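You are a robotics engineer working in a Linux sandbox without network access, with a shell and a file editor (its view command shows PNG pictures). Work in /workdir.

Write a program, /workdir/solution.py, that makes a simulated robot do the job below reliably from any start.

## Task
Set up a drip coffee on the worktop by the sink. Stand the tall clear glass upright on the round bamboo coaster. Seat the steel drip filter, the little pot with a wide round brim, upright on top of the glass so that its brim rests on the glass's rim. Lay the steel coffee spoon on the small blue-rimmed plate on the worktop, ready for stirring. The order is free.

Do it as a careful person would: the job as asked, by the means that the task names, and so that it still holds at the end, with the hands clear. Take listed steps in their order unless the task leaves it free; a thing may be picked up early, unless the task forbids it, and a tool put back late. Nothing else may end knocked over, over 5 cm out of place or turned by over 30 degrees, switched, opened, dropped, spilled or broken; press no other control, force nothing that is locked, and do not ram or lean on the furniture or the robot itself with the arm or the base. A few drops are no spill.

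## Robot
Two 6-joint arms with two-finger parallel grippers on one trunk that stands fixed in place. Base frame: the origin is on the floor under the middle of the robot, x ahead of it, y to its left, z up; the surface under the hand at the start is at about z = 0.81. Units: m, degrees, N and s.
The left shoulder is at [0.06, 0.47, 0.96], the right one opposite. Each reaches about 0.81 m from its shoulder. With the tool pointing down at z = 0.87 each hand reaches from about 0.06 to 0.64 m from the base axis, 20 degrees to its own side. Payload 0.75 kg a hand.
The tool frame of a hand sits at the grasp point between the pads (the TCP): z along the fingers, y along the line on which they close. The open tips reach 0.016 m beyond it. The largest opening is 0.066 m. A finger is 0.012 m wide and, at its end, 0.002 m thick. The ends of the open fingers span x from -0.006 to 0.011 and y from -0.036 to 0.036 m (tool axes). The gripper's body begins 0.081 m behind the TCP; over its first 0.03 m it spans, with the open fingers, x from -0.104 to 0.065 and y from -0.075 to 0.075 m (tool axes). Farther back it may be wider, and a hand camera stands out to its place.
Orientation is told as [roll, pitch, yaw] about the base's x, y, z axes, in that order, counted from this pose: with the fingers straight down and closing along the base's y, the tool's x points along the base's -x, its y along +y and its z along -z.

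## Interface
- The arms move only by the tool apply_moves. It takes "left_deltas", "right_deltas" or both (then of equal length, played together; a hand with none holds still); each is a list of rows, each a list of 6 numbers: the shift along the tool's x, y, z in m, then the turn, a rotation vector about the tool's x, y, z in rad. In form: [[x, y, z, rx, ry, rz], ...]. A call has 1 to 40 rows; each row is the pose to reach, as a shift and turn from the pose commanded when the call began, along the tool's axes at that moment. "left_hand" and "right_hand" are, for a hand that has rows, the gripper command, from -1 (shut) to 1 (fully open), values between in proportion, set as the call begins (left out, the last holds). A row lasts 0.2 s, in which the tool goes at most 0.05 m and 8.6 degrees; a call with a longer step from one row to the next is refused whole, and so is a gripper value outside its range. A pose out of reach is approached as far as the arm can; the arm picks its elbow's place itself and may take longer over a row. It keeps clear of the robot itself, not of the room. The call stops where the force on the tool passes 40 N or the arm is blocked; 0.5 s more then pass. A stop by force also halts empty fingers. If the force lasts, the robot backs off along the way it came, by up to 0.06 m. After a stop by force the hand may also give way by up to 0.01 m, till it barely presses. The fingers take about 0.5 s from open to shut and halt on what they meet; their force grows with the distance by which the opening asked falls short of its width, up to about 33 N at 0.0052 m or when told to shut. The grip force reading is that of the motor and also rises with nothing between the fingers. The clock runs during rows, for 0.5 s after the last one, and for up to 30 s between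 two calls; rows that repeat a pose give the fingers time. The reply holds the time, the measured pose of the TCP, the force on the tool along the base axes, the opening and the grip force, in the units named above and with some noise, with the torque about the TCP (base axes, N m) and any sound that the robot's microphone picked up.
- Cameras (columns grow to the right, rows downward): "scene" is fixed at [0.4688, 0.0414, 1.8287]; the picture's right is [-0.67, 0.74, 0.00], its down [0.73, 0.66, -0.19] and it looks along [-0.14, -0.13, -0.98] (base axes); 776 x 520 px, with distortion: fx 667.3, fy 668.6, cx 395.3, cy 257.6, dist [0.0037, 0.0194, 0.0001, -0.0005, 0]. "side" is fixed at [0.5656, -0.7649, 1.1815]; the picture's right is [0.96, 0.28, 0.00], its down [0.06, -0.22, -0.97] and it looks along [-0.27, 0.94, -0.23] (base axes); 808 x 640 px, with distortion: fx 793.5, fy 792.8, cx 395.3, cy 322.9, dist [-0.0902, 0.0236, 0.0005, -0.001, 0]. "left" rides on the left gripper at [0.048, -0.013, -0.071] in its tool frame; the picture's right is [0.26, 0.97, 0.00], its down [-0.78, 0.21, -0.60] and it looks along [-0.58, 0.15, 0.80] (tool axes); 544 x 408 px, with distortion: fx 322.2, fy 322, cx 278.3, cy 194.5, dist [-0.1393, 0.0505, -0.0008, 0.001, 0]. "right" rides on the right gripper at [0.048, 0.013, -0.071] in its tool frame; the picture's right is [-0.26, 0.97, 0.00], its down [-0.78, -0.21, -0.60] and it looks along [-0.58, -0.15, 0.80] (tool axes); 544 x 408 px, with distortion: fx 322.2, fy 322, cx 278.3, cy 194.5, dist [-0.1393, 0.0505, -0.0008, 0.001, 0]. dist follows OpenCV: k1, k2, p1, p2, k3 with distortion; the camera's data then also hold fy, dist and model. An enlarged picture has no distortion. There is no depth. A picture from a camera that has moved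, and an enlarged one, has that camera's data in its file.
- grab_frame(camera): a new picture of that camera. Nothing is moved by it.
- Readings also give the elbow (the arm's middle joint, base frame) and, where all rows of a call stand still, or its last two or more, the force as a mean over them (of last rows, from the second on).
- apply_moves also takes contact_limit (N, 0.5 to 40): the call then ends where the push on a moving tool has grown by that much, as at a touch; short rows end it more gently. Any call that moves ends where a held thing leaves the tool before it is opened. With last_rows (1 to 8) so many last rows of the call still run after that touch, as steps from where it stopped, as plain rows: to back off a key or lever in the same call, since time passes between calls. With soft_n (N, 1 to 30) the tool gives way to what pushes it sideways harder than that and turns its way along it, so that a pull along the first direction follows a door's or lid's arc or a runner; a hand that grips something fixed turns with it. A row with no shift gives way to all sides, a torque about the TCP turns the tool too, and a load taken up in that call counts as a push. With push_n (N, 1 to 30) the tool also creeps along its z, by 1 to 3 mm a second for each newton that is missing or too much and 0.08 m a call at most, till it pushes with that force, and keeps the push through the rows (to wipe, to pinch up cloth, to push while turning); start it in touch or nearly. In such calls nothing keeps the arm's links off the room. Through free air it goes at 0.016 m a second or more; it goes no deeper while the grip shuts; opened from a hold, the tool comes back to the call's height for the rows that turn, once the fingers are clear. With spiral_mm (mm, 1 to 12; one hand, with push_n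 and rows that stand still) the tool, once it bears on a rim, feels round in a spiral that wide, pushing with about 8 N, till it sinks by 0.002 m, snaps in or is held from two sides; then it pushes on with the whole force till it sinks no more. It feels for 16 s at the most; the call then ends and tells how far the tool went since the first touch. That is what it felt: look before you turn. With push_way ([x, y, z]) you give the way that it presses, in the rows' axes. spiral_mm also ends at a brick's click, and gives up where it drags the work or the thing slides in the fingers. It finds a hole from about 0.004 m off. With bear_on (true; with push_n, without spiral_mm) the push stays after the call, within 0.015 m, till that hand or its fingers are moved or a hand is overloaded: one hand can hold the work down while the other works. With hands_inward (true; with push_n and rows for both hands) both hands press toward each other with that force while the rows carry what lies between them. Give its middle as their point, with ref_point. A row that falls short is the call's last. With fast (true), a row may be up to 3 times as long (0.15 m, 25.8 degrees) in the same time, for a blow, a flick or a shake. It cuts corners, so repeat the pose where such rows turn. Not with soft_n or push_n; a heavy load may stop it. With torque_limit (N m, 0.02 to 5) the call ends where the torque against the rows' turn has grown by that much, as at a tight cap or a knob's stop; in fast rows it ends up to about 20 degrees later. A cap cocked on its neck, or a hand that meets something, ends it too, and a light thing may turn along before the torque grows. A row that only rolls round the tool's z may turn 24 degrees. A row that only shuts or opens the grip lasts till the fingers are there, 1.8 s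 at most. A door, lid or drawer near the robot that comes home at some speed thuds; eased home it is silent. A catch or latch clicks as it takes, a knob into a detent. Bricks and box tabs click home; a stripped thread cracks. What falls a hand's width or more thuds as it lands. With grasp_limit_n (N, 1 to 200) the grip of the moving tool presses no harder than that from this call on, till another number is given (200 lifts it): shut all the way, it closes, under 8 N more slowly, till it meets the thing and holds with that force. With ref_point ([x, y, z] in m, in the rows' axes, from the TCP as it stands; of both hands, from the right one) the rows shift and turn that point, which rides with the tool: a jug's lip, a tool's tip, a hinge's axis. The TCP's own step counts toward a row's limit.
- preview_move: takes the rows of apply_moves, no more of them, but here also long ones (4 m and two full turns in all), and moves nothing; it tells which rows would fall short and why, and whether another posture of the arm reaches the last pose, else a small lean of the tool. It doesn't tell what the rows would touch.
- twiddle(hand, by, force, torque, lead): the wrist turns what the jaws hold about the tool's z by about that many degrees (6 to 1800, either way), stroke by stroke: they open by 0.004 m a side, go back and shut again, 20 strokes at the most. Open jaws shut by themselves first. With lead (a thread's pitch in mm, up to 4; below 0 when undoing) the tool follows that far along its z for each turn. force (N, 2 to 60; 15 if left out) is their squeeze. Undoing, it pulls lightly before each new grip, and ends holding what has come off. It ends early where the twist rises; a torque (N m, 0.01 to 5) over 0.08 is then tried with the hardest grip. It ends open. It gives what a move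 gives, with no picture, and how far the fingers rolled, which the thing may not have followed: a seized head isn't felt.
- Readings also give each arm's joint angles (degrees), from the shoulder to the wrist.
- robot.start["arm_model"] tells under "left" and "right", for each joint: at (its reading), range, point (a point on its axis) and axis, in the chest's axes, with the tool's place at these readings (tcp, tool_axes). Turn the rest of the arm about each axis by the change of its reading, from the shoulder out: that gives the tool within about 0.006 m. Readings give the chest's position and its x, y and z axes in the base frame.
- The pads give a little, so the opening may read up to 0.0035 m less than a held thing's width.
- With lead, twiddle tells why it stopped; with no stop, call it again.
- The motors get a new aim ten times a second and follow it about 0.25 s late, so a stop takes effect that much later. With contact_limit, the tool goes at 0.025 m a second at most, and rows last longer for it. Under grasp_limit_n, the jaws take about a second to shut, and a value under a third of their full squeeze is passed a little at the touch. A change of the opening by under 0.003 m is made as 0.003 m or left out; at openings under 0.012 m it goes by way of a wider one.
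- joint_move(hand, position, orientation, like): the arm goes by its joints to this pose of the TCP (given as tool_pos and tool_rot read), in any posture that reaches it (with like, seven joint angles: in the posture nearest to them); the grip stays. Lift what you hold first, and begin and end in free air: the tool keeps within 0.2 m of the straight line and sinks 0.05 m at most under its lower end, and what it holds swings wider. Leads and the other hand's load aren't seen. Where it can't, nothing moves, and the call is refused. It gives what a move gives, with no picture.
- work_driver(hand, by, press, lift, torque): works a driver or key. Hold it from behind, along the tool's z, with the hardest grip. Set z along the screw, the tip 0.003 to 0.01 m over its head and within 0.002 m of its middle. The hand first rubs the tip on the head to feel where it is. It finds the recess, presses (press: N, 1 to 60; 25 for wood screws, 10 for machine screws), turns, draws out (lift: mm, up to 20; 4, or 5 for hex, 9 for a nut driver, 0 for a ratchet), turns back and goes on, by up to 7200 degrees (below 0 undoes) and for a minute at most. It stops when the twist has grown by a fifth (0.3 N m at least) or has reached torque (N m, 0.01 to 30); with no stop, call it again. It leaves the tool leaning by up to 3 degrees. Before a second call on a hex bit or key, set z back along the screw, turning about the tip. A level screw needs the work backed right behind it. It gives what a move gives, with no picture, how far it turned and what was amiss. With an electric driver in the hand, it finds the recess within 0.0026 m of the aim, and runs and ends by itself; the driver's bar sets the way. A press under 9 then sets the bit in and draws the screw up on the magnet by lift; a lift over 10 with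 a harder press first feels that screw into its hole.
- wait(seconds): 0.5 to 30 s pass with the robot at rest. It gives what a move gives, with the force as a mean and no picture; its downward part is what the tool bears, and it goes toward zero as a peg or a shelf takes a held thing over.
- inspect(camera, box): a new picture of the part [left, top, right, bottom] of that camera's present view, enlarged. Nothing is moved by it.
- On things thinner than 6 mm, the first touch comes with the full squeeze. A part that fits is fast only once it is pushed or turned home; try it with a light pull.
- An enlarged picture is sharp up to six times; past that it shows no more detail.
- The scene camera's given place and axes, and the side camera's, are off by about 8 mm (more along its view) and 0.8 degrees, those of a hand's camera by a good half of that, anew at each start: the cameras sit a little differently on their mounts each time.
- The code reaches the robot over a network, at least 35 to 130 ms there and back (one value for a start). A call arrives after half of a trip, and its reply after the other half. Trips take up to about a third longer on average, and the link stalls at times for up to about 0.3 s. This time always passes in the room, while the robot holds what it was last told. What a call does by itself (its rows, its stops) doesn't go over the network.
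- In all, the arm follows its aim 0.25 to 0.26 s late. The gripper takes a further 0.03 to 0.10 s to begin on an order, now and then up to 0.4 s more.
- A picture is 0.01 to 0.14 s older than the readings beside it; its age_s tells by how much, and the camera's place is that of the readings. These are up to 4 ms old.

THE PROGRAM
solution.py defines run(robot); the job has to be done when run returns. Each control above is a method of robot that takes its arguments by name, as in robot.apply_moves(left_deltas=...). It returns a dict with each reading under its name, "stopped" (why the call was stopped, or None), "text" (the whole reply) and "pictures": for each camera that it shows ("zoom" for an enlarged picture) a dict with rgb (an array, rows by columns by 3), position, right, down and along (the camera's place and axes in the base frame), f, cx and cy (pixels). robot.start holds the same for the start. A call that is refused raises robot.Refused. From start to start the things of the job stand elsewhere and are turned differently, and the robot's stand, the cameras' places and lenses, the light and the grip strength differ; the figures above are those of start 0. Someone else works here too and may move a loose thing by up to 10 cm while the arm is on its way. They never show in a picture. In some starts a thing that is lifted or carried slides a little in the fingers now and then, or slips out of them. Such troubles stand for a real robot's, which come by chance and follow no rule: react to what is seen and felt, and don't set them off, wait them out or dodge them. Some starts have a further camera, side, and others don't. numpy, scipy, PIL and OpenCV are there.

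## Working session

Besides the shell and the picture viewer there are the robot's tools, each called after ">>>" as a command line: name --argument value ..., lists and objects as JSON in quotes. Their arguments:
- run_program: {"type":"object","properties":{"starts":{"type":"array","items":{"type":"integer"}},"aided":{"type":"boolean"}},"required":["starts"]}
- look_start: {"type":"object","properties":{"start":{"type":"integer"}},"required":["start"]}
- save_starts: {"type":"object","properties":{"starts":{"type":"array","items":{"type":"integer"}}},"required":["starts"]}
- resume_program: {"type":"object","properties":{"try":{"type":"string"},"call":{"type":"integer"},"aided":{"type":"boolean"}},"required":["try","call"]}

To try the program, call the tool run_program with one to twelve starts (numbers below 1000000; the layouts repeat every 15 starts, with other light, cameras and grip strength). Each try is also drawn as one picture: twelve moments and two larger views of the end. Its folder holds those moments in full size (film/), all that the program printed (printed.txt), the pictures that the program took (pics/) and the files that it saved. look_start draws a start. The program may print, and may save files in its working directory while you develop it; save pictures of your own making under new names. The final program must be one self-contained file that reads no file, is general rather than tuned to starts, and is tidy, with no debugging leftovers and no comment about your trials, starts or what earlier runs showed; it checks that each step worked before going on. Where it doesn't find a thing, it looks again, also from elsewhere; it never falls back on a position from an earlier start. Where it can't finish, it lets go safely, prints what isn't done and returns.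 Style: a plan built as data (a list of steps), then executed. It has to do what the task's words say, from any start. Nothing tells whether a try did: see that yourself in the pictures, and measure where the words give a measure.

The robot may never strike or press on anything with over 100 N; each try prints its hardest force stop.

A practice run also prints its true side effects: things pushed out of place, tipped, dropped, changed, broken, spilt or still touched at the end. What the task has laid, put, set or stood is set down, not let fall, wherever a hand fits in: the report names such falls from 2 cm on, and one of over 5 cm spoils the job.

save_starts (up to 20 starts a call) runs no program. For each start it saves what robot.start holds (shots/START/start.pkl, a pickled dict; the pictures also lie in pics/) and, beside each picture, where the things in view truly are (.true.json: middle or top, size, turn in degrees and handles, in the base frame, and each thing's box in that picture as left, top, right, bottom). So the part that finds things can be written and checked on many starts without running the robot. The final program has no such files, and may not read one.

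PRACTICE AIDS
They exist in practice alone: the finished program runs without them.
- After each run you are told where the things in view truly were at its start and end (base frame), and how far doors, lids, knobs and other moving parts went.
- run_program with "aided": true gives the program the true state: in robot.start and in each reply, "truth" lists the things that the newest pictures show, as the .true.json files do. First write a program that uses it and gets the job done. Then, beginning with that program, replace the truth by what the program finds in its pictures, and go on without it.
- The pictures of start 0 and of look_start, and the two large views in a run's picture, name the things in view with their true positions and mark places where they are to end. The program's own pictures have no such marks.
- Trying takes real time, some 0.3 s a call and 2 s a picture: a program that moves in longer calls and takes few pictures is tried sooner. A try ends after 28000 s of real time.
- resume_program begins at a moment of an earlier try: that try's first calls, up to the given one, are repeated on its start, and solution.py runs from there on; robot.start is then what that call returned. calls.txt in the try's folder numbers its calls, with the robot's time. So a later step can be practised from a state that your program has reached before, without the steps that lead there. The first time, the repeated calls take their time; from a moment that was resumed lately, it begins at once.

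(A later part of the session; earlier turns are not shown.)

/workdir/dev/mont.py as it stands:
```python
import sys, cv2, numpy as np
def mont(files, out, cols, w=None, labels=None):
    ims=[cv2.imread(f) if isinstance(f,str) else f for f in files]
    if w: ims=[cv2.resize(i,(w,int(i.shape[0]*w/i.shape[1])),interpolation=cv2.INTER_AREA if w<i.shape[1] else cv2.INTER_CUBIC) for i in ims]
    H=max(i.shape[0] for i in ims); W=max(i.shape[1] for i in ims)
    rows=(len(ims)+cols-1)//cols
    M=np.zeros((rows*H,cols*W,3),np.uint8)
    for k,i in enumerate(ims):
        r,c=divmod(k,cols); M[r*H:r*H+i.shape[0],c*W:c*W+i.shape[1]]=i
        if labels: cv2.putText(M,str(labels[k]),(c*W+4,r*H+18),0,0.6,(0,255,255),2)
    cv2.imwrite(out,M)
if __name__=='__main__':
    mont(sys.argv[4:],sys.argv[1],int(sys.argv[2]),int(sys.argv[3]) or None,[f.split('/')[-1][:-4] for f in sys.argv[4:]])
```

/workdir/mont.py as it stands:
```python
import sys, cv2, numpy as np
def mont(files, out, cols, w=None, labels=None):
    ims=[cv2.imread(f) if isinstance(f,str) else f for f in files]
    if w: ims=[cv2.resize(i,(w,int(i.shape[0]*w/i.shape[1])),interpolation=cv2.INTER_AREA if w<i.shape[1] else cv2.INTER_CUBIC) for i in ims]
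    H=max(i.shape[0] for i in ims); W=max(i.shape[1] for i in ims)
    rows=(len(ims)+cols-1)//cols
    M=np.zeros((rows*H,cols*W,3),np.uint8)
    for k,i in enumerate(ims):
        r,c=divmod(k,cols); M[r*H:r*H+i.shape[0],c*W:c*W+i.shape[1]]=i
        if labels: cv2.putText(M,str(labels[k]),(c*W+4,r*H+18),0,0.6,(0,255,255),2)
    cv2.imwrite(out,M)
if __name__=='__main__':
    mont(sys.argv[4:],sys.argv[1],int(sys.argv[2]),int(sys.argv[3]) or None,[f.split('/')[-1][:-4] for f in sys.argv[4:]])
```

```bash
cd /workdir/runs; grep -v "^\[.*\(search\|found\)" 008_start0/printed.txt | head -60 | cut -c1-220; echo; grep -v "^\[.*\(search\|found\)" 008_start1/printed.txt | head -24 | cut -c1-420
```

```text
[ 11  10.1s] grasp right glass   [ 562.6 -191.9  867.5] lean [0. 0.] v=[ 0.    50.     7.232 -0.035  0.043  0.153] | -true [ -7.4 -11.9  -0.5] tilt 0
[ 13  24.1s] pick sees   glass   [ 563.4 -193.8  867.5] lean [0. 0.] v=0.3698 | -true [ -6.6 -13.8  -0.5] tilt 0 | sh [ -6.9 -13.3   2.2] tw [ 1.4 -0.   0.2]
[ 16  27.0s] pick sees   glass   [ 564.4 -194.8  867.5] lean [0. 0.] v=0.3387 | -true [ -5.6 -14.8  -0.5] tilt 0 | sh [ -7.  -13.2   2.4] tw [1.6 0.1 0.2]
[ 20  32.9s] at grasp    glass   [ 565.5 -194.3  868.4] lean [-0.3 -0. ] v=0.0013 | -true [ -4.5 -14.3   0.4] tilt 0
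[ 21  34.7s] shut        glass   [ 566.  -194.1  869.5] lean [-0.4 -0.1] v=0.0044 | -true [-10.  -14.1   0.5] tilt 2
[ 23  36.0s] held        glass   [ 564.5 -195.   882.9] lean [ 1.5 -1.7] v=[0.3982 0.0044 1.996  0.913  0.    ] | -true [ -8.5 -13.    0.9] tilt 1 | sh [ -6.9 -13.4   1.5] tw [1.4 0.1 0. ]
[ 25  41.5s] held        glass   [ 305.4 -102.6  897.4] lean [-5.  -2.9] v=[ 0.4714  0.0044 -2.8672 -5.0729  0.    ] | -true [ -4.6 -14.6  -1.6] tilt 1 | sh [ -8.8 -14.    3.7] tw [ 1.7  0.8 -0. ]
[ 27  48.2s] confirm     coaster [ 302.5 -103.8  813. ] lean [0. 0.] v=0.4314 | -true [ -5.5 -11.8   0. ] tilt 0
[ 30  51.1s] held        glass   [ 298.8 -105.4  877.5] lean [3.8 2.2] v=[0.3765 0.0044 1.6893 3.9782 0.    ] | -true [ -7.2 -15.4 -10.5] tilt 5 | sh [ -8.6 -13.5   3. ] tw [ 1.7  0.7 -0.1]
[ 31  51.1s] confirm     coaster [ 302.9 -108.7  813. ] lean [0. 0.] v=0.4694 | -true [ -5.1 -16.7   0. ] tilt 0
[ 31  51.1s] watch held  glass   [ 300.8 -101.   892.3] lean [3.8 2.2] v=0.3588 | -true [ -5.2 -11.    4.3] tilt 5
[ 34  54.5s] held        glass   [ 311.2 -105.8  862.1] lean [-3.1 10.6] v=[ 0.2319  0.0044 -9.5212  6.3548  0.    ] | -true [  3.2  -9.8 -11.9] tilt 0 | sh [ -8.8 -13.4   3.6] tw [ 1.6  0.9 -0.1]
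[ 35  54.5s] confirm     coaster [ 304.2 -110.3  813. ] lean [0. 0.] v=0.4523 | -true [ -3.8 -18.3   0. ] tilt 0
[ 35  54.5s] watch held  glass   [ 308.5 -110.8  853.2] lean [-3.1 10.6] v=0.0676 | -true [ -0.5 -14.8 -20.8] tilt 0
[ 38  59.3s] down        glass   [ 303.7 -109.8  875.5] lean [-0.2 -0.3] v=0.001 | -true [  0.7  -6.8 -11.5] tilt 12
[ 41  63.6s] after       glass   [ 297.4 -112.   877.2] lean [-0.2 -0.5] v=0.4348 | -true [ -4.6 -20.    3.2] tilt 0 | sh [ -6.1 -14.5  -0.1] tw [ 0.5 -0.6  2.1]
[ 45  75.3s] still       glass   [ 295.6 -107.2  873.5] lean [0. 0.] v=0.449 | -true [ -6.4 -15.2  -0.5] tilt 0
[ 48  75.3s] grasp left  spoon   [412.6 185.8 815. ] lean [0. 0.] v=[147.995 130.     20.     -0.      0.223   0.021] | -true [ -6.4 -14.2  -0. ] tilt 0
[ 50  85.0s] pick sees   spoon   [413.  184.9 815. ] lean [0. 0.] v=0.7753 | -true [ -6.  -15.1  -0. ] tilt 0 | sh [ -6.9 -18.3  -0.4] tw [ 0.1 -0.4  1.4]
[ 54  89.1s] pick sees   spoon   [413.1 184.7 815. ] lean [0. 0.] v=0.7595 | -true [ -5.9 -15.3   0. ] tilt 0 | sh [ -7.4 -18.5  -0.1] tw [ 0.  -0.3  1.3]
[ 57  93.0s] at grasp    spoon   [413.1 185.4 814.6] lean [ 0.2 -0.1] v=0.0008 | -true [ -5.9 -14.6  -0.4] tilt 0
[ 58  94.7s] shut        spoon   [414.9 185.2 815.3] lean [-0.1  0.2] v=0.0048 | -true [ -5.1 -14.8   0.3] tilt 0
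[ 60  96.3s] held        spoon   [411.9 185.9 831.9] lean [ 0.6 -0.4] v=[ 0.6966  0.0048 -0.     -0.1059 -0.0085] | -true [ -6.1 -15.1  -0.1] tilt 1 | sh [ -7.5 -18.5  -0.3] tw [-0.  -0.3  1.3]
[ 62 102.6s] held        spoon   [494.7 -15.6 858. ] lean [ 0.3 -0.5] v=[ 0.6371  0.0048  0.     -0.5759 -0.0381] | -true [ -7.3 -13.6   0. ] tilt 0 | sh [ -9.4 -16.4   0.1] tw [ 0.1 -0.3  1.9]
[ 64 108.1s] confirm     plate   [497.7 -22.7 821.5] lean [0. 0.] v=0.6292 | -true [ -7.3 -16.7   0.5] tilt 0
[ 66 110.6s] held        spoon   [499.7 -19.4 845.8] lean [-0.2  0. ] v=[ 0.6159  0.0048  0.      0.2898 -0.0488] | -true [ -6.3 -14.4  -0.2] tilt 1 | sh [ -9.2 -16.3   0.1] tw [ 0.2 -0.3  1.9]
[ 67 110.6s] confirm     plate   [498.7 -20.1 821.5] lean [0. 0.] v=0.618 | -true [ -6.3 -14.1   0.5] tilt 0
[ 67 110.6s] watch held  spoon   [502.2 -16.7 846.3] lean [-0.2  0. ] v=0.4317 | -true [ -3.8 -11.7   0.3] tilt 1
[ 72 115.3s] held        spoon   [495.4 -16.2 833.4] lean [ 0.9 -1.3] v=[ 0.2705  0.0048  0.     -1.0511 -2.6916] | -true [-6.6 -9.2 -2.6] tilt 1 | sh [ -9.  -16.3   0.2] tw [ 0.2 -0.3  2. ]
[ 73 115.3s] confirm     plate   [499.7 -19.  821.5] lean [0. 0.] v=0.5468 | -true [ -5.3 -13.    0.5] tilt 0
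[ 73 115.3s] watch held  spoon   [500.8 -14.8 835.3] lean [ 0.3 -0.4] v=0.3792 | -true [-1.2 -7.8 -1.7] tilt 1
[ 75 118.1s] down        spoon   [500.5 -20.1 838.1] lean [-0.4  0.3] v=0.001 | -true [-1.5 -7.1 -0.9] tilt 2
[ 78 122.6s] after       spoon   [493.2 -22.9 834.3] lean [ 2.1 -0.6] v=0.2603 | -true [-15.8   1.1   4.3] tilt 6 | sh [ -6.9 -13.9   1.8] tw [0.9 0.1 0.1]
[ 82 135.8s] still       spoon   [497.9 -15.5 835. ] lean [0. 0.] v=0.1817 | -true [-11.1   8.5   5. ] tilt 6
[ 83 135.8s] still       glass   [ 294.8 -105.9  873.5] lean [0. 0.] v=0.4828 | -true [ -7.2 -13.9  -0.5] tilt 0
Setback: the spoon is not to be seen
[102 178.7s] still       spoon   [499. -17. 835.] lean [0. 0.] v=0.1888 | -true [-10.   7.   5.] tilt 6
[103 178.7s] still       glass   [ 294.8 -105.9  873.5] lean [0. 0.] v=0.4848 | -true [ -7.2 -13.9  -0.5] tilt 0
Setback: the spoon is not to be seen
[122 221.8s] still       spoon   [499.2 -16.9 835. ] lean [-0. -0.] v=0.1869 | -true [-9.8  7.1  5. ] tilt 6
[123 221.8s] still       glass   [ 294.8 -106.   873.5] lean [0. 0.] v=0.4824 | -true [ -7.2 -14.   -0.5] tilt 0
Setback: the spoon is not to be seen
[142 265.4s] still       spoon   [497.9 -22.8 835. ] lean [0. 0.] v=0.2494 | -true [-11.1   1.2   5. ] tilt 6
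[143 265.4s] still       glass   [ 294.8 -105.9  873.5] lean [0. 0.] v=0.4831 | -true [ -7.2 -13.9  -0.5] tilt 0
Setback: the spoon is not to be seen
[162 308.5s] still       spoon   [496.8 -16.4 835. ] lean [0. 0.] v=0.1821 | -true [-12.2   7.6   5. ] tilt 6
[163 308.5s] still       glass   [ 294.8 -105.9  873.5] lean [0. 0.] v=0.4829 | -true [ -7.2 -13.9  -0.5] tilt 0
Setback: the spoon is not to be seen
[182 354.1s] still       spoon   [497.9 -22.8 835. ] lean [0. 0.] v=0.2435 | -true [-11.1   1.2   5. ] tilt 6
[183 354.1s] still       glass   [ 294.8 -105.9  873.5] lean [0. 0.] v=0.4831 | -true [ -7.2 -13.9  -0.5] tilt 0
Setback: the spoon is not to be seen
[202 397.3s] still       spoon   [497.9 -22.8 835. ] lean [0. 0.] v=0.2449 | -true [-11.1   1.2   5. ] tilt 6
[203 397.3s] still       glass   [ 294.8 -105.9  873.5] lean [0. 0.] v=0.4841 | -true [ -7.2 -13.9  -0.5] tilt 0
Setback: the spoon is not to be seen
glass on the coaster: done
spoon on the plate: done
filter on the glass: NOT done

[ 11   8.6s] grasp right glass   [ 587.6 -161.4  867.5] lean [0. 0.] v=[60.    70.    15.866  0.035  0.039  0.186] | -true [-2.4 -3.4 -0.5] tilt 0
[ 13  22.7s] pick sees   glass   [ 588.  -162.5  867.5] lean [0. 0.] v=0.4068 | -true [-2.  -4.5 -0.5] tilt 0 | sh [-5.8 -1.4  4.7] tw [ 2.9 -1.  -2.3]
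[ 18  28.0s] pick sees   glass   [ 586.8 -162.3  867.5] lean [0. 0.] v=0.4113 | -true [-3.2 -4.3 -0.5] tilt 0 | sh [-5.7 -1.9  3.6] tw [ 2.9 -1.  -2.3]
[ 20  31.8s] at grasp    glass   [ 586.1 -162.4  867.4] lean [-0.   0.1] v=0.0007 | -true [-3.9 -4.4 -0.6] tilt 0
[ 21  33.5s] shut        glass   [ 585.3 -163.2  865.4] lean [0.3 0.3] v=0.0051 | -true [-3.7 -6.2 -2.6] tilt 1
[ 23  35.2s] held        glass   [ 587.1 -160.4  884.8] lean [-0.4 -0.7] v=[ 0.4118  0.005  -0.2769 -1.7497 -0.    ] | -true [-1.9 -3.4  0.8] tilt 1 | sh [-5.7 -1.9  3.6] tw [ 3.  -1.  -2.3]
   !! call 24 apply_moves stopped in row 12 (right hand): the force on the tool passed its limit at 40 N (the readings are from after the stop); the commanded pose is now the measured one ['clock: 38.6', 'stops so far: 1, the hardest at 40 N', 'stopped in row 12 (right hand): the force on the tool passed its limit at 40 N (the readings are from after the stop); the commanded pose is now the measured one']
Setback: the right arm stopped: stopped in row 12 (right hand): the force on the tool passed its limit at 40 N (the readings are from after the stop); the commanded pose is now the measured one
[ 26  40.4s] held        glass   [ 602.6 -134.9  878.5] lean [-18.4 -18.3] v=[  0.2851   0.0042  -6.7047 -24.9501  -0.    ] | -true [14.6 21.1 10.5] tilt 0 | sh [-6.2 -2.   3.3] tw [ 3.  -1.  -2.3]
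[ 31  49.2s] down        glass   [ 529.4 -200.1  874.1] lean [-0.5 -0.3] v=0.001 | -true [-18.6 -14.1   0.1] tilt 31
[ 40  58.5s] grasp right glass   [ 732.9 -250.2  867.5] lean [0. 0.] v=[ 0.    40.    40.284 -0.036  0.008  0.258] | -true [225.9 -30.2  26.5] tilt 86
[ 42  68.9s] pick sees   glass   [ 728.2 -254.7  867.5] lean [0. 0.] v=0.0662 | -true [221.2 -34.7  26.5] tilt 86 | sh [-6.2 -2.   3.3] tw [ 3.  -1.  -2.3]
Setback: the glass is not where it was seen
[ 49  75.2s] grasp right glass   [ 732.9 -249.5  867.5] lean [0. 0.] v=[ 0.    40.    40.284 -0.036  0.008  0.258] | -true [225.9 -29.5  26.5] tilt 86
[ 51  87.8s] pick sees   glass   [ 769.  -256.6  867.5] lean [0. 0.] v=0.1587 | -true [262.  -36.6  26.5] tilt 86 | sh [-6.2 -2.   3.3] tw [ 3.  -1.  -2.3]
Setback: the glass is not where it was seen
[ 58  94.0s] grasp right glass   [ 733.  -249.7  867.5] lean [0. 0.] v=[ 0.    40.    40.284 -0.036  0.008  0.258] | -true [226.  -29.7  26.5] tilt 86
[ 60 105.2s] pick sees   glass   [ 728.3 -255.3  867.5] lean [0. 0.] v=0.0628 | -true [221.3 -35.3  26.5] tilt 86 | sh [-6.2 -2.   3.3] tw [ 3.  -1.  -2.3]
Setback: the glass is not where it was seen
[ 67 111.5s] grasp right glass   [ 732.9 -249.5  867.5] lean [0. 0.] v=[ 0.    40.    40.284 -0.036  0.008  0.258] | -true [225.9 -29.5  26.5] tilt 86
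[ 69 123.2s] pick sees   glass   [ 739.4 -255.8  867.5] lean [0. 0.] v=0.0691 | -true [232.4 -35.8  26.5] tilt 86 | sh [-6.2 -2.   3.3] tw [ 3.  -1.  -2.3]
Setback: the glass is not where it was seen
[ 76 129.3s] grasp right glass   [ 733.  -250.3  867.5] lean [0. 0.] v=[ 0.    40.    40.284 -0.036  0.008  0.258] | -true [226.  -30.3  26.5] tilt 86
[ 78 140.7s] pick sees   glass   [ 782.7 -259.8  867.5] lean [0. 0.] v=0.2202 | -true [275.7 -39.8  26.5] tilt 86 | sh [-6.2 -2.   3.3] tw [ 3.  -1.  -2.3]
```

View /workdir/runs/008_start1/film.png

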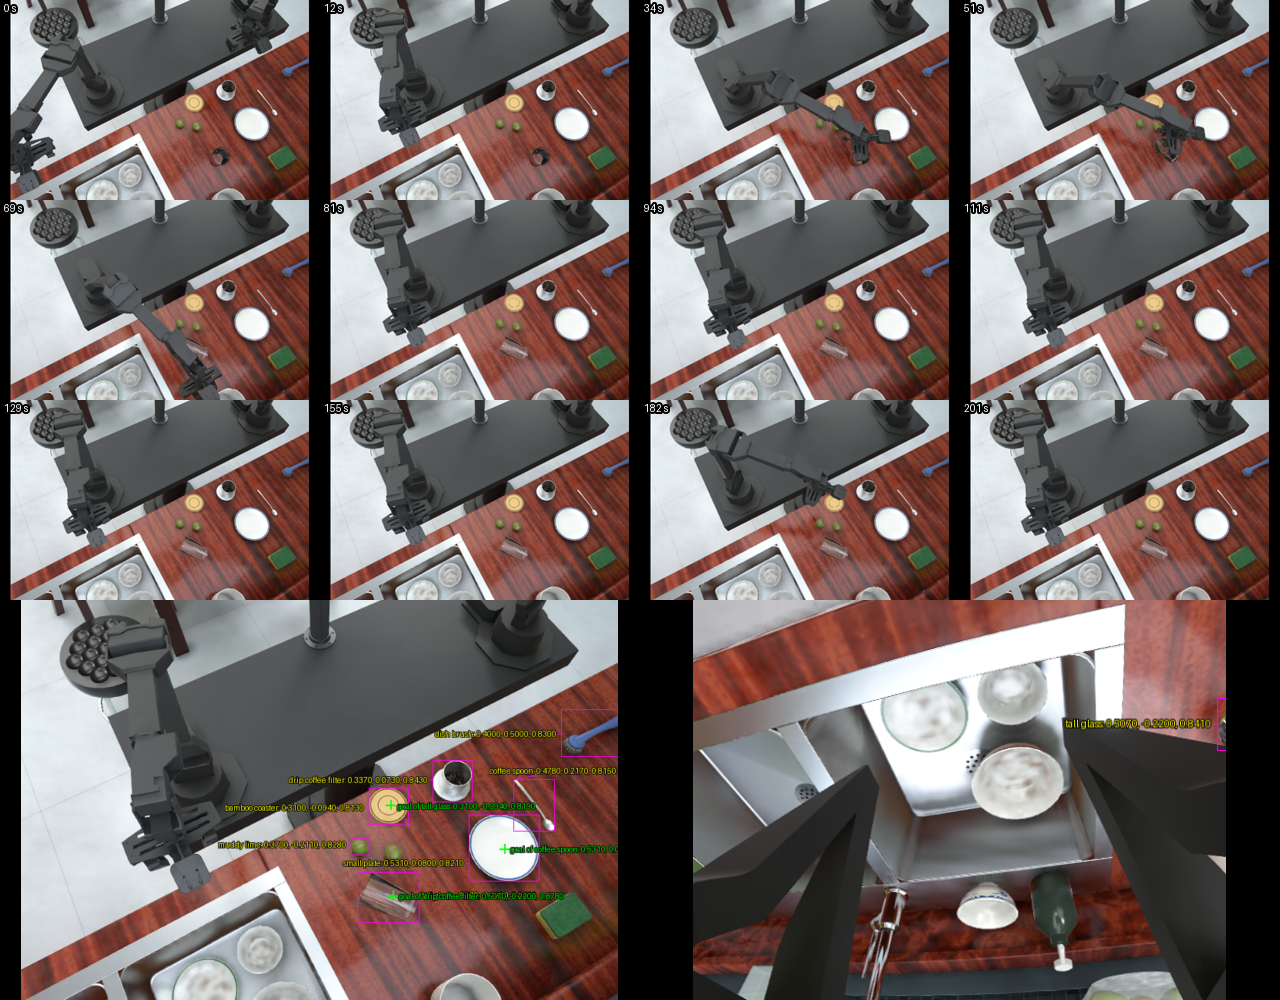

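```bash
cd /workdir/runs; ls -l --time-style=full-iso 008_start0/dbg 008_start1/dbg | awk '{print $7,$9}' | cut -c1-8,19- | paste - - - - | head -30
cat > /workdir/dev/calls.py <<'E'
import sys,pickle,numpy as np
np.set_printoptions(suppress=True,linewidth=200)
log=pickle.load(open(f'/workdir/runs/{sys.argv[1]}/log.pkl','rb'))
side=sys.argv[2]
for i in range(int(sys.argv[3]),int(sys.argv[4])+1):
    n,k,r=log[i]
    if n!='apply_moves': continue
    rows=k.get(side+'_deltas')
    if rows is None: continue
    print(i,len(rows),np.round(np.array(rows[-1])*[1000,1000,1000,57.3,57.3,57.3],1),r[side+'_tool_pos'],r[side+'_tool_rot'],'F',r[side+'_ft_force'],'J',r[side+'_joint angles'],r[side+'_opening'])
E
python3 /workdir/dev/calls.py 008_start1 right 12 32; python3 /workdir/dev/calls.py 008_start0 right 12 41
cd 008_start0/dbg; python3 /workdir/dev/mont.py /workdir/v/a.jpg 3 520 013*.jpg 016*.jpg 023*.jpg 025*.jpg 030*.jpg 031*.jpg 041*.jpg 045*.jpg ../../008_start1/dbg/023*.jpg
```

```text
 	 	06:47:10 013_picksees_glass.jpg	06:47:17 016_picksees_glass.jpg
06:47:47 023_held_glass.jpg	06:48:09 025_held_glass.jpg	06:48:32 027_confirm_coaster.jpg	06:48:43 030_held_glass.jpg
06:48:45 031_confirm_coaster.jpg	06:48:57 034_held_glass.jpg	06:49:00 035_confirm_coaster.jpg	06:49:27 041_after_glass.jpg
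06:49:59 045_still_glass.jpg	06:50:29 050_picksees_spoon.jpg	06:50:40 054_picksees_spoon.jpg	06:51:02 060_held_spoon.jpg
06:51:25 062_held_spoon.jpg	06:51:44 064_confirm_plate.jpg	06:51:53 066_held_spoon.jpg	06:51:56 067_confirm_plate.jpg
06:52:11 072_held_spoon.jpg	06:52:14 073_confirm_plate.jpg	06:52:34 078_after_spoon.jpg	06:53:06 082_still_spoon.jpg
06:53:07 083_still_glass.jpg	06:55:16 102_still_spoon.jpg	06:55:18 103_still_glass.jpg	06:57:27 122_still_spoon.jpg
06:57:28 123_still_glass.jpg	06:59:31 142_still_spoon.jpg	06:59:32 143_still_glass.jpg	07:01:46 162_still_spoon.jpg
07:01:47 163_still_glass.jpg	07:04:00 182_still_spoon.jpg	07:04:02 183_still_glass.jpg	07:06:18 202_still_spoon.jpg
07:06:20 203_still_glass.jpg	 	 	 
06:47:05 013_picksees_glass.jpg	06:47:20 018_picksees_glass.jpg	06:47:44 023_held_glass.jpg	06:48:06 026_held_glass.jpg
06:49:49 042_picksees_glass.jpg	06:50:52 051_picksees_glass.jpg	06:51:54 060_picksees_glass.jpg	06:53:00 069_picksees_glass.jpg
06:54:02 078_picksees_glass.jpg	06:54:29 083_picksees_glass.jpg	06:55:43 092_picksees_glass.jpg	06:56:41 101_picksees_glass.jpg
06:57:38 110_picksees_glass.jpg			
12 27 [-246.5  391.1   94.6   -5.   -17.1  -60.2] [0.5376, -0.1482, 0.9784] [-4.6, -14.2, 61.5] F [26.7, 18.3, 4.5] J [33.1, 36.2, 0.0, 53.0, 2.7, 76.2, -28.2] 0.0339
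14 4 [  3.3 -16.8  41.1   0.5   3.2  -2.2] [0.5555, -0.1507, 0.959] [-6.1, -12.5, 63.5] F [-20.7, -11.6, -4.1] J [32.4, 41.0, 0.0, 47.8, 1.1, 77.3, -30.5] 0.0339
15 2 [-2.5  4.1  8.2 -0.1  0.1 -0.7] [0.5562, -0.1475, 0.9517] [-6.2, -12.3, 63.9] F [-23.8, -16.8, -6.3] J [32.7, 41.8, 0.0, 47.8, 1.0, 76.7, -30.7] 0.0339
16 2 [ 8.6  0.6  5.  -1.1  1.5  0.4] [0.5525, -0.1507, 0.9471] [-5.4, -11.1, 63.7] F [-14.3, -7.7, -1.3] J [32.6, 41.8, 0.0, 48.5, 1.1, 77.4, -30.8] 0.0339
17 2 [-8.1 -5.1 -7.6  1.2 -2.  -0.1] [0.5565, -0.1492, 0.9487] [-6.0, -12.1, 63.8] F [-19.6, -12.6, -4.5] J [32.5, 41.9, 0.0, 48.2, 1.1, 76.5, -30.9] 0.0339
19 8 [-3.2  5.2 41.6 -0.1  0.3 -0.1] [0.564, -0.139, 0.914] [-6.1, -12.5, 63.9] F [-20.8, -12.6, -1.2] J [32.9, 45.6, 0.0, 48.1, 1.1, 72.5, -30.5] 0.0339
20 2 [ 8.2  3.7  9.2 -0.9  1.8  0.1] [0.5625, -0.1406, 0.9085] [-5.9, -11.8, 63.9] F [4.9, 2.5, 5.0] J [33.0, 45.8, 0.0, 48.7, 0.9, 72.5, -30.5] 0.0339
21 5 [ 0.  0. -0. -0. -0.  0.] [0.562, -0.1412, 0.9066] [-5.7, -11.4, 63.8] F [-12.0, -5.9, 1.9] J [33.0, 46.0, 0.0, 48.6, 0.9, 72.8, -30.5] 0.0051
22 5 [-12.   -6.3 -40.4   1.1  -2.3   0.2] [0.5619, -0.141, 0.9219] [-5.6, -10.9, 63.8] F [-11.3, -7.9, -10.4] J [33.0, 46.3, 0.0, 45.0, 0.7, 76.5, -30.4] 0.005
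24 31 [ 65.3 271.  -86.4  -3.9  -0.3  -9.5] [0.5514, -0.1401, 0.9598] [-4.8, -9.7, 63.7] F [-26.0, -17.0, -9.0] J [33.7, 45.6, 0.0, 38.9, 0.6, 84.7, -29.7] 0.0042
25 6 [ 5.1 -8.1 41.7  0.5  0.1  0. ] [0.5607, -0.1371, 0.9327] [-6.2, -11.0, 64.4] F [-27.7, -15.2, 1.2] J [33.5, 46.2, 0.0, 43.2, 0.3, 78.0, -30.4] 0.0042
27 17 [ 62.1  28.5 -19.7  -7.6  25.8  -0.3] [0.509, -0.1837, 0.9336] [1.8, 15.0, 63.4] F [5.8, 5.9, 9.5] J [34.6, 58.4, 0.0, 20.0, -6.2, 115.5, -30.5] 0.0035
28 2 [  4.2   1.  -18.1   0.9  -1.7   0.2] [0.5085, -0.1842, 0.9339] [1.7, 15.3, 63.4] F [2.3, 1.2, -2.0] J [34.7, 58.3, 0.0, 20.2, -6.4, 115.7, -30.6] 0.0032
29 2 [-1.7  0.3 -3.6  0.2 -1.   0.2] [0.5095, -0.1835, 0.9348] [1.6, 14.8, 63.3] F [-6.9, -5.8, -5.7] J [34.6, 58.0, 0.0, 20.5, -6.2, 115.2, -30.5] 0.003
30 2 [ 2.1  1.9 -2.4 -0.2  0.3 -0.1] [0.5083, -0.1845, 0.9362] [1.8, 15.1, 63.3] F [-6.7, -4.0, -6.1] J [34.6, 57.8, 0.0, 20.7, -6.2, 115.5, -30.5] 0.0027
31 3 [-8.2 -1.2 18.7 -0.3  0.7 -0.2] [0.5084, -0.1812, 0.9388] [1.3, 14.2, 63.2] F [-12.2, -6.9, 7.5] J [34.9, 57.2, 0.0, 21.2, -6.1, 114.6, -30.2] 0.0027
32 5 [ 0. -0.  0.  0.  0.  0.] [0.5088, -0.1812, 0.9338] [1.3, 14.2, 63.3] F [-18.5, -11.5, -1.5] J [34.9, 56.6, 0.0, 23.5, -6.0, 113.0, -30.0] 0.0336
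12 26 [-270.9  306.5   97.8   -6.6   -5.1    0. ] [0.5592, -0.2356, 0.974] [4.7, -3.7, -0.3] F [30.4, 13.2, 6.4] J [24.1, 38.4, 0.0, 48.8, 2.8, 87.4, 24.2] 0.034
14 4 [-10.1  14.1  33.3   1.1  -0.6   0.4] [0.5694, -0.219, 0.9623] [4.3, -5.8, -0.7] F [-24.4, -12.5, -5.4] J [25.8, 41.7, 0.0, 45.3, 1.3, 86.0, 26.2] 0.034
15 2 [ 2.7 -6.3 13.   0.9  1.6 -0.1] [0.5692, -0.221, 0.953] [3.7, -4.9, -0.6] F [3.9, 3.1, 6.3] J [25.6, 42.3, 0.0, 45.7, 1.2, 85.9, 26.0] 0.034
17 9 [ 0.1  4.2 44.8 -0.  -0.2 -0.5] [0.5757, -0.2161, 0.91] [3.5, -5.1, -0.3] F [5.9, 2.5, 7.8] J [25.9, 45.0, 0.0, 49.1, 0.9, 79.8, 25.9] 0.034
18 2 [ -2.3  -1.7 -14.9  -1.   -1.4   0.8] [0.5735, -0.2178, 0.9019] [3.6, -4.5, -0.6] F [27.7, 14.2, 2.3] J [25.7, 44.9, 0.0, 50.7, 1.3, 78.7, 25.9] 0.034
19 2 [ -2.2   5.1 -11.3  -0.2  -1.1  -0.6] [0.5737, -0.2171, 0.9058] [3.4, -4.8, -0.5] F [2.9, 1.0, -6.8] J [25.9, 44.7, 0.0, 50.4, 0.9, 79.1, 26.1] 0.034
20 2 [-3.5 -1.4 -3.  -0.6 -0.6  0. ] [0.5752, -0.2164, 0.9097] [3.7, -5.4, -0.5] F [1.9, 1.8, -6.5] J [25.9, 44.5, 0.0, 50.1, 0.9, 79.0, 26.1] 0.034
21 5 [ 0. -0.  0. -0. -0.  0.] [0.5756, -0.2163, 0.9108] [3.8, -5.5, -0.5] F [0.4, 0.0, -0.9] J [25.9, 44.4, 0.0, 50.0, 1.0, 78.9, 26.0] 0.0044
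22 4 [  0.5   0.3 -19.1   0.2   0.7  -0. ] [0.5731, -0.2176, 0.9234] [3.6, -4.5, -0.4] F [-2.3, -1.0, -11.3] J [25.8, 44.4, 0.0, 47.6, 1.3, 82.4, 25.8] 0.0044
24 22 [240.6 106.6 -23.5  -4.6   3.3 -49.9] [0.3364, -0.1125, 0.9409] [2.4, -5.5, 49.8] F [13.2, 14.9, -1.0] J [51.3, 17.3, 0.0, 90.0, 2.4, 67.2, 0.5] 0.0044
28 3 [ 0.6 -4.1 21.  -1.9  6.5  0.9] [0.3361, -0.1146, 0.933] [4.5, -0.8, 49.5] F [-13.1, -14.6, -5.3] J [50.2, 20.4, 0.0, 86.8, 4.7, 72.1, -0.8] 0.0044
29 2 [-0.9  2.3  5.4  0.3  0.8 -0.1] [0.3366, -0.1124, 0.9287] [4.3, 0.2, 49.6] F [-11.8, -15.4, -5.0] J [50.4, 21.6, 0.0, 85.7, 4.5, 72.9, -0.6] 0.0044
32 5 [ 9.3 -6.   4.4  1.5 -5.3 -0.9] [0.3337, -0.1193, 0.9154] [3.1, -3.9, 50.4] F [11.5, 13.8, 1.5] J [50.7, 18.7, 0.0, 93.0, 3.4, 64.5, -1.2] 0.0044
33 2 [ 0.2 -5.9 -0.5  0.4 -0.1  1.1] [0.336, -0.121, 0.9152] [3.0, -4.3, 49.8] F [10.9, 15.8, 1.9] J [50.3, 18.5, 0.0, 93.4, 3.3, 64.0, -1.0] 0.0044
36 6 [ 13.   -5.2 -10.2  -9.2  -6.1   0. ] [0.3336, -0.139, 0.9202] [11.6, -9.5, 48.6] F [13.1, 14.7, -2.7] J [44.8, 13.0, 0.0, 101.8, 14.5, 57.4, -11.8] 0.0044
37 2 [-2.2  6.9 -2.5 -0.9 -0.8 -0.6] [0.3314, -0.1356, 0.9234] [12.8, -10.4, 48.8] F [11.6, 11.4, -4.4] J [44.7, 12.6, 0.0, 102.0, 16.1, 57.1, -13.1] 0.0044
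38 3 [ 4.1 -4.4 16.2  0.5  1.6  0.7] [0.3312, -0.1352, 0.9212] [12.5, -10.7, 48.5] F [4.4, 3.1, 4.1] J [44.9, 12.5, 0.0, 102.5, 15.9, 56.1, -12.7] 0.0044
39 5 [0. 0. 0. 0. 0. 0.] [0.3308, -0.1348, 0.9214] [12.7, -10.7, 48.4] F [-5.2, -1.1, -1.2] J [44.9, 12.5, 0.0, 102.5, 16.1, 56.2, -12.7] 0.0337
40 8 [ -4.5   0.9 -79.    0.   -2.4  -0.1] [0.3336, -0.1519, 0.9833] [12.6, -11.0, 48.3] F [-1.3, 0.9, -10.3] J [42.9, 6.7, 0.0, 98.1, 14.9, 66.3, -11.6] 0.0337
```

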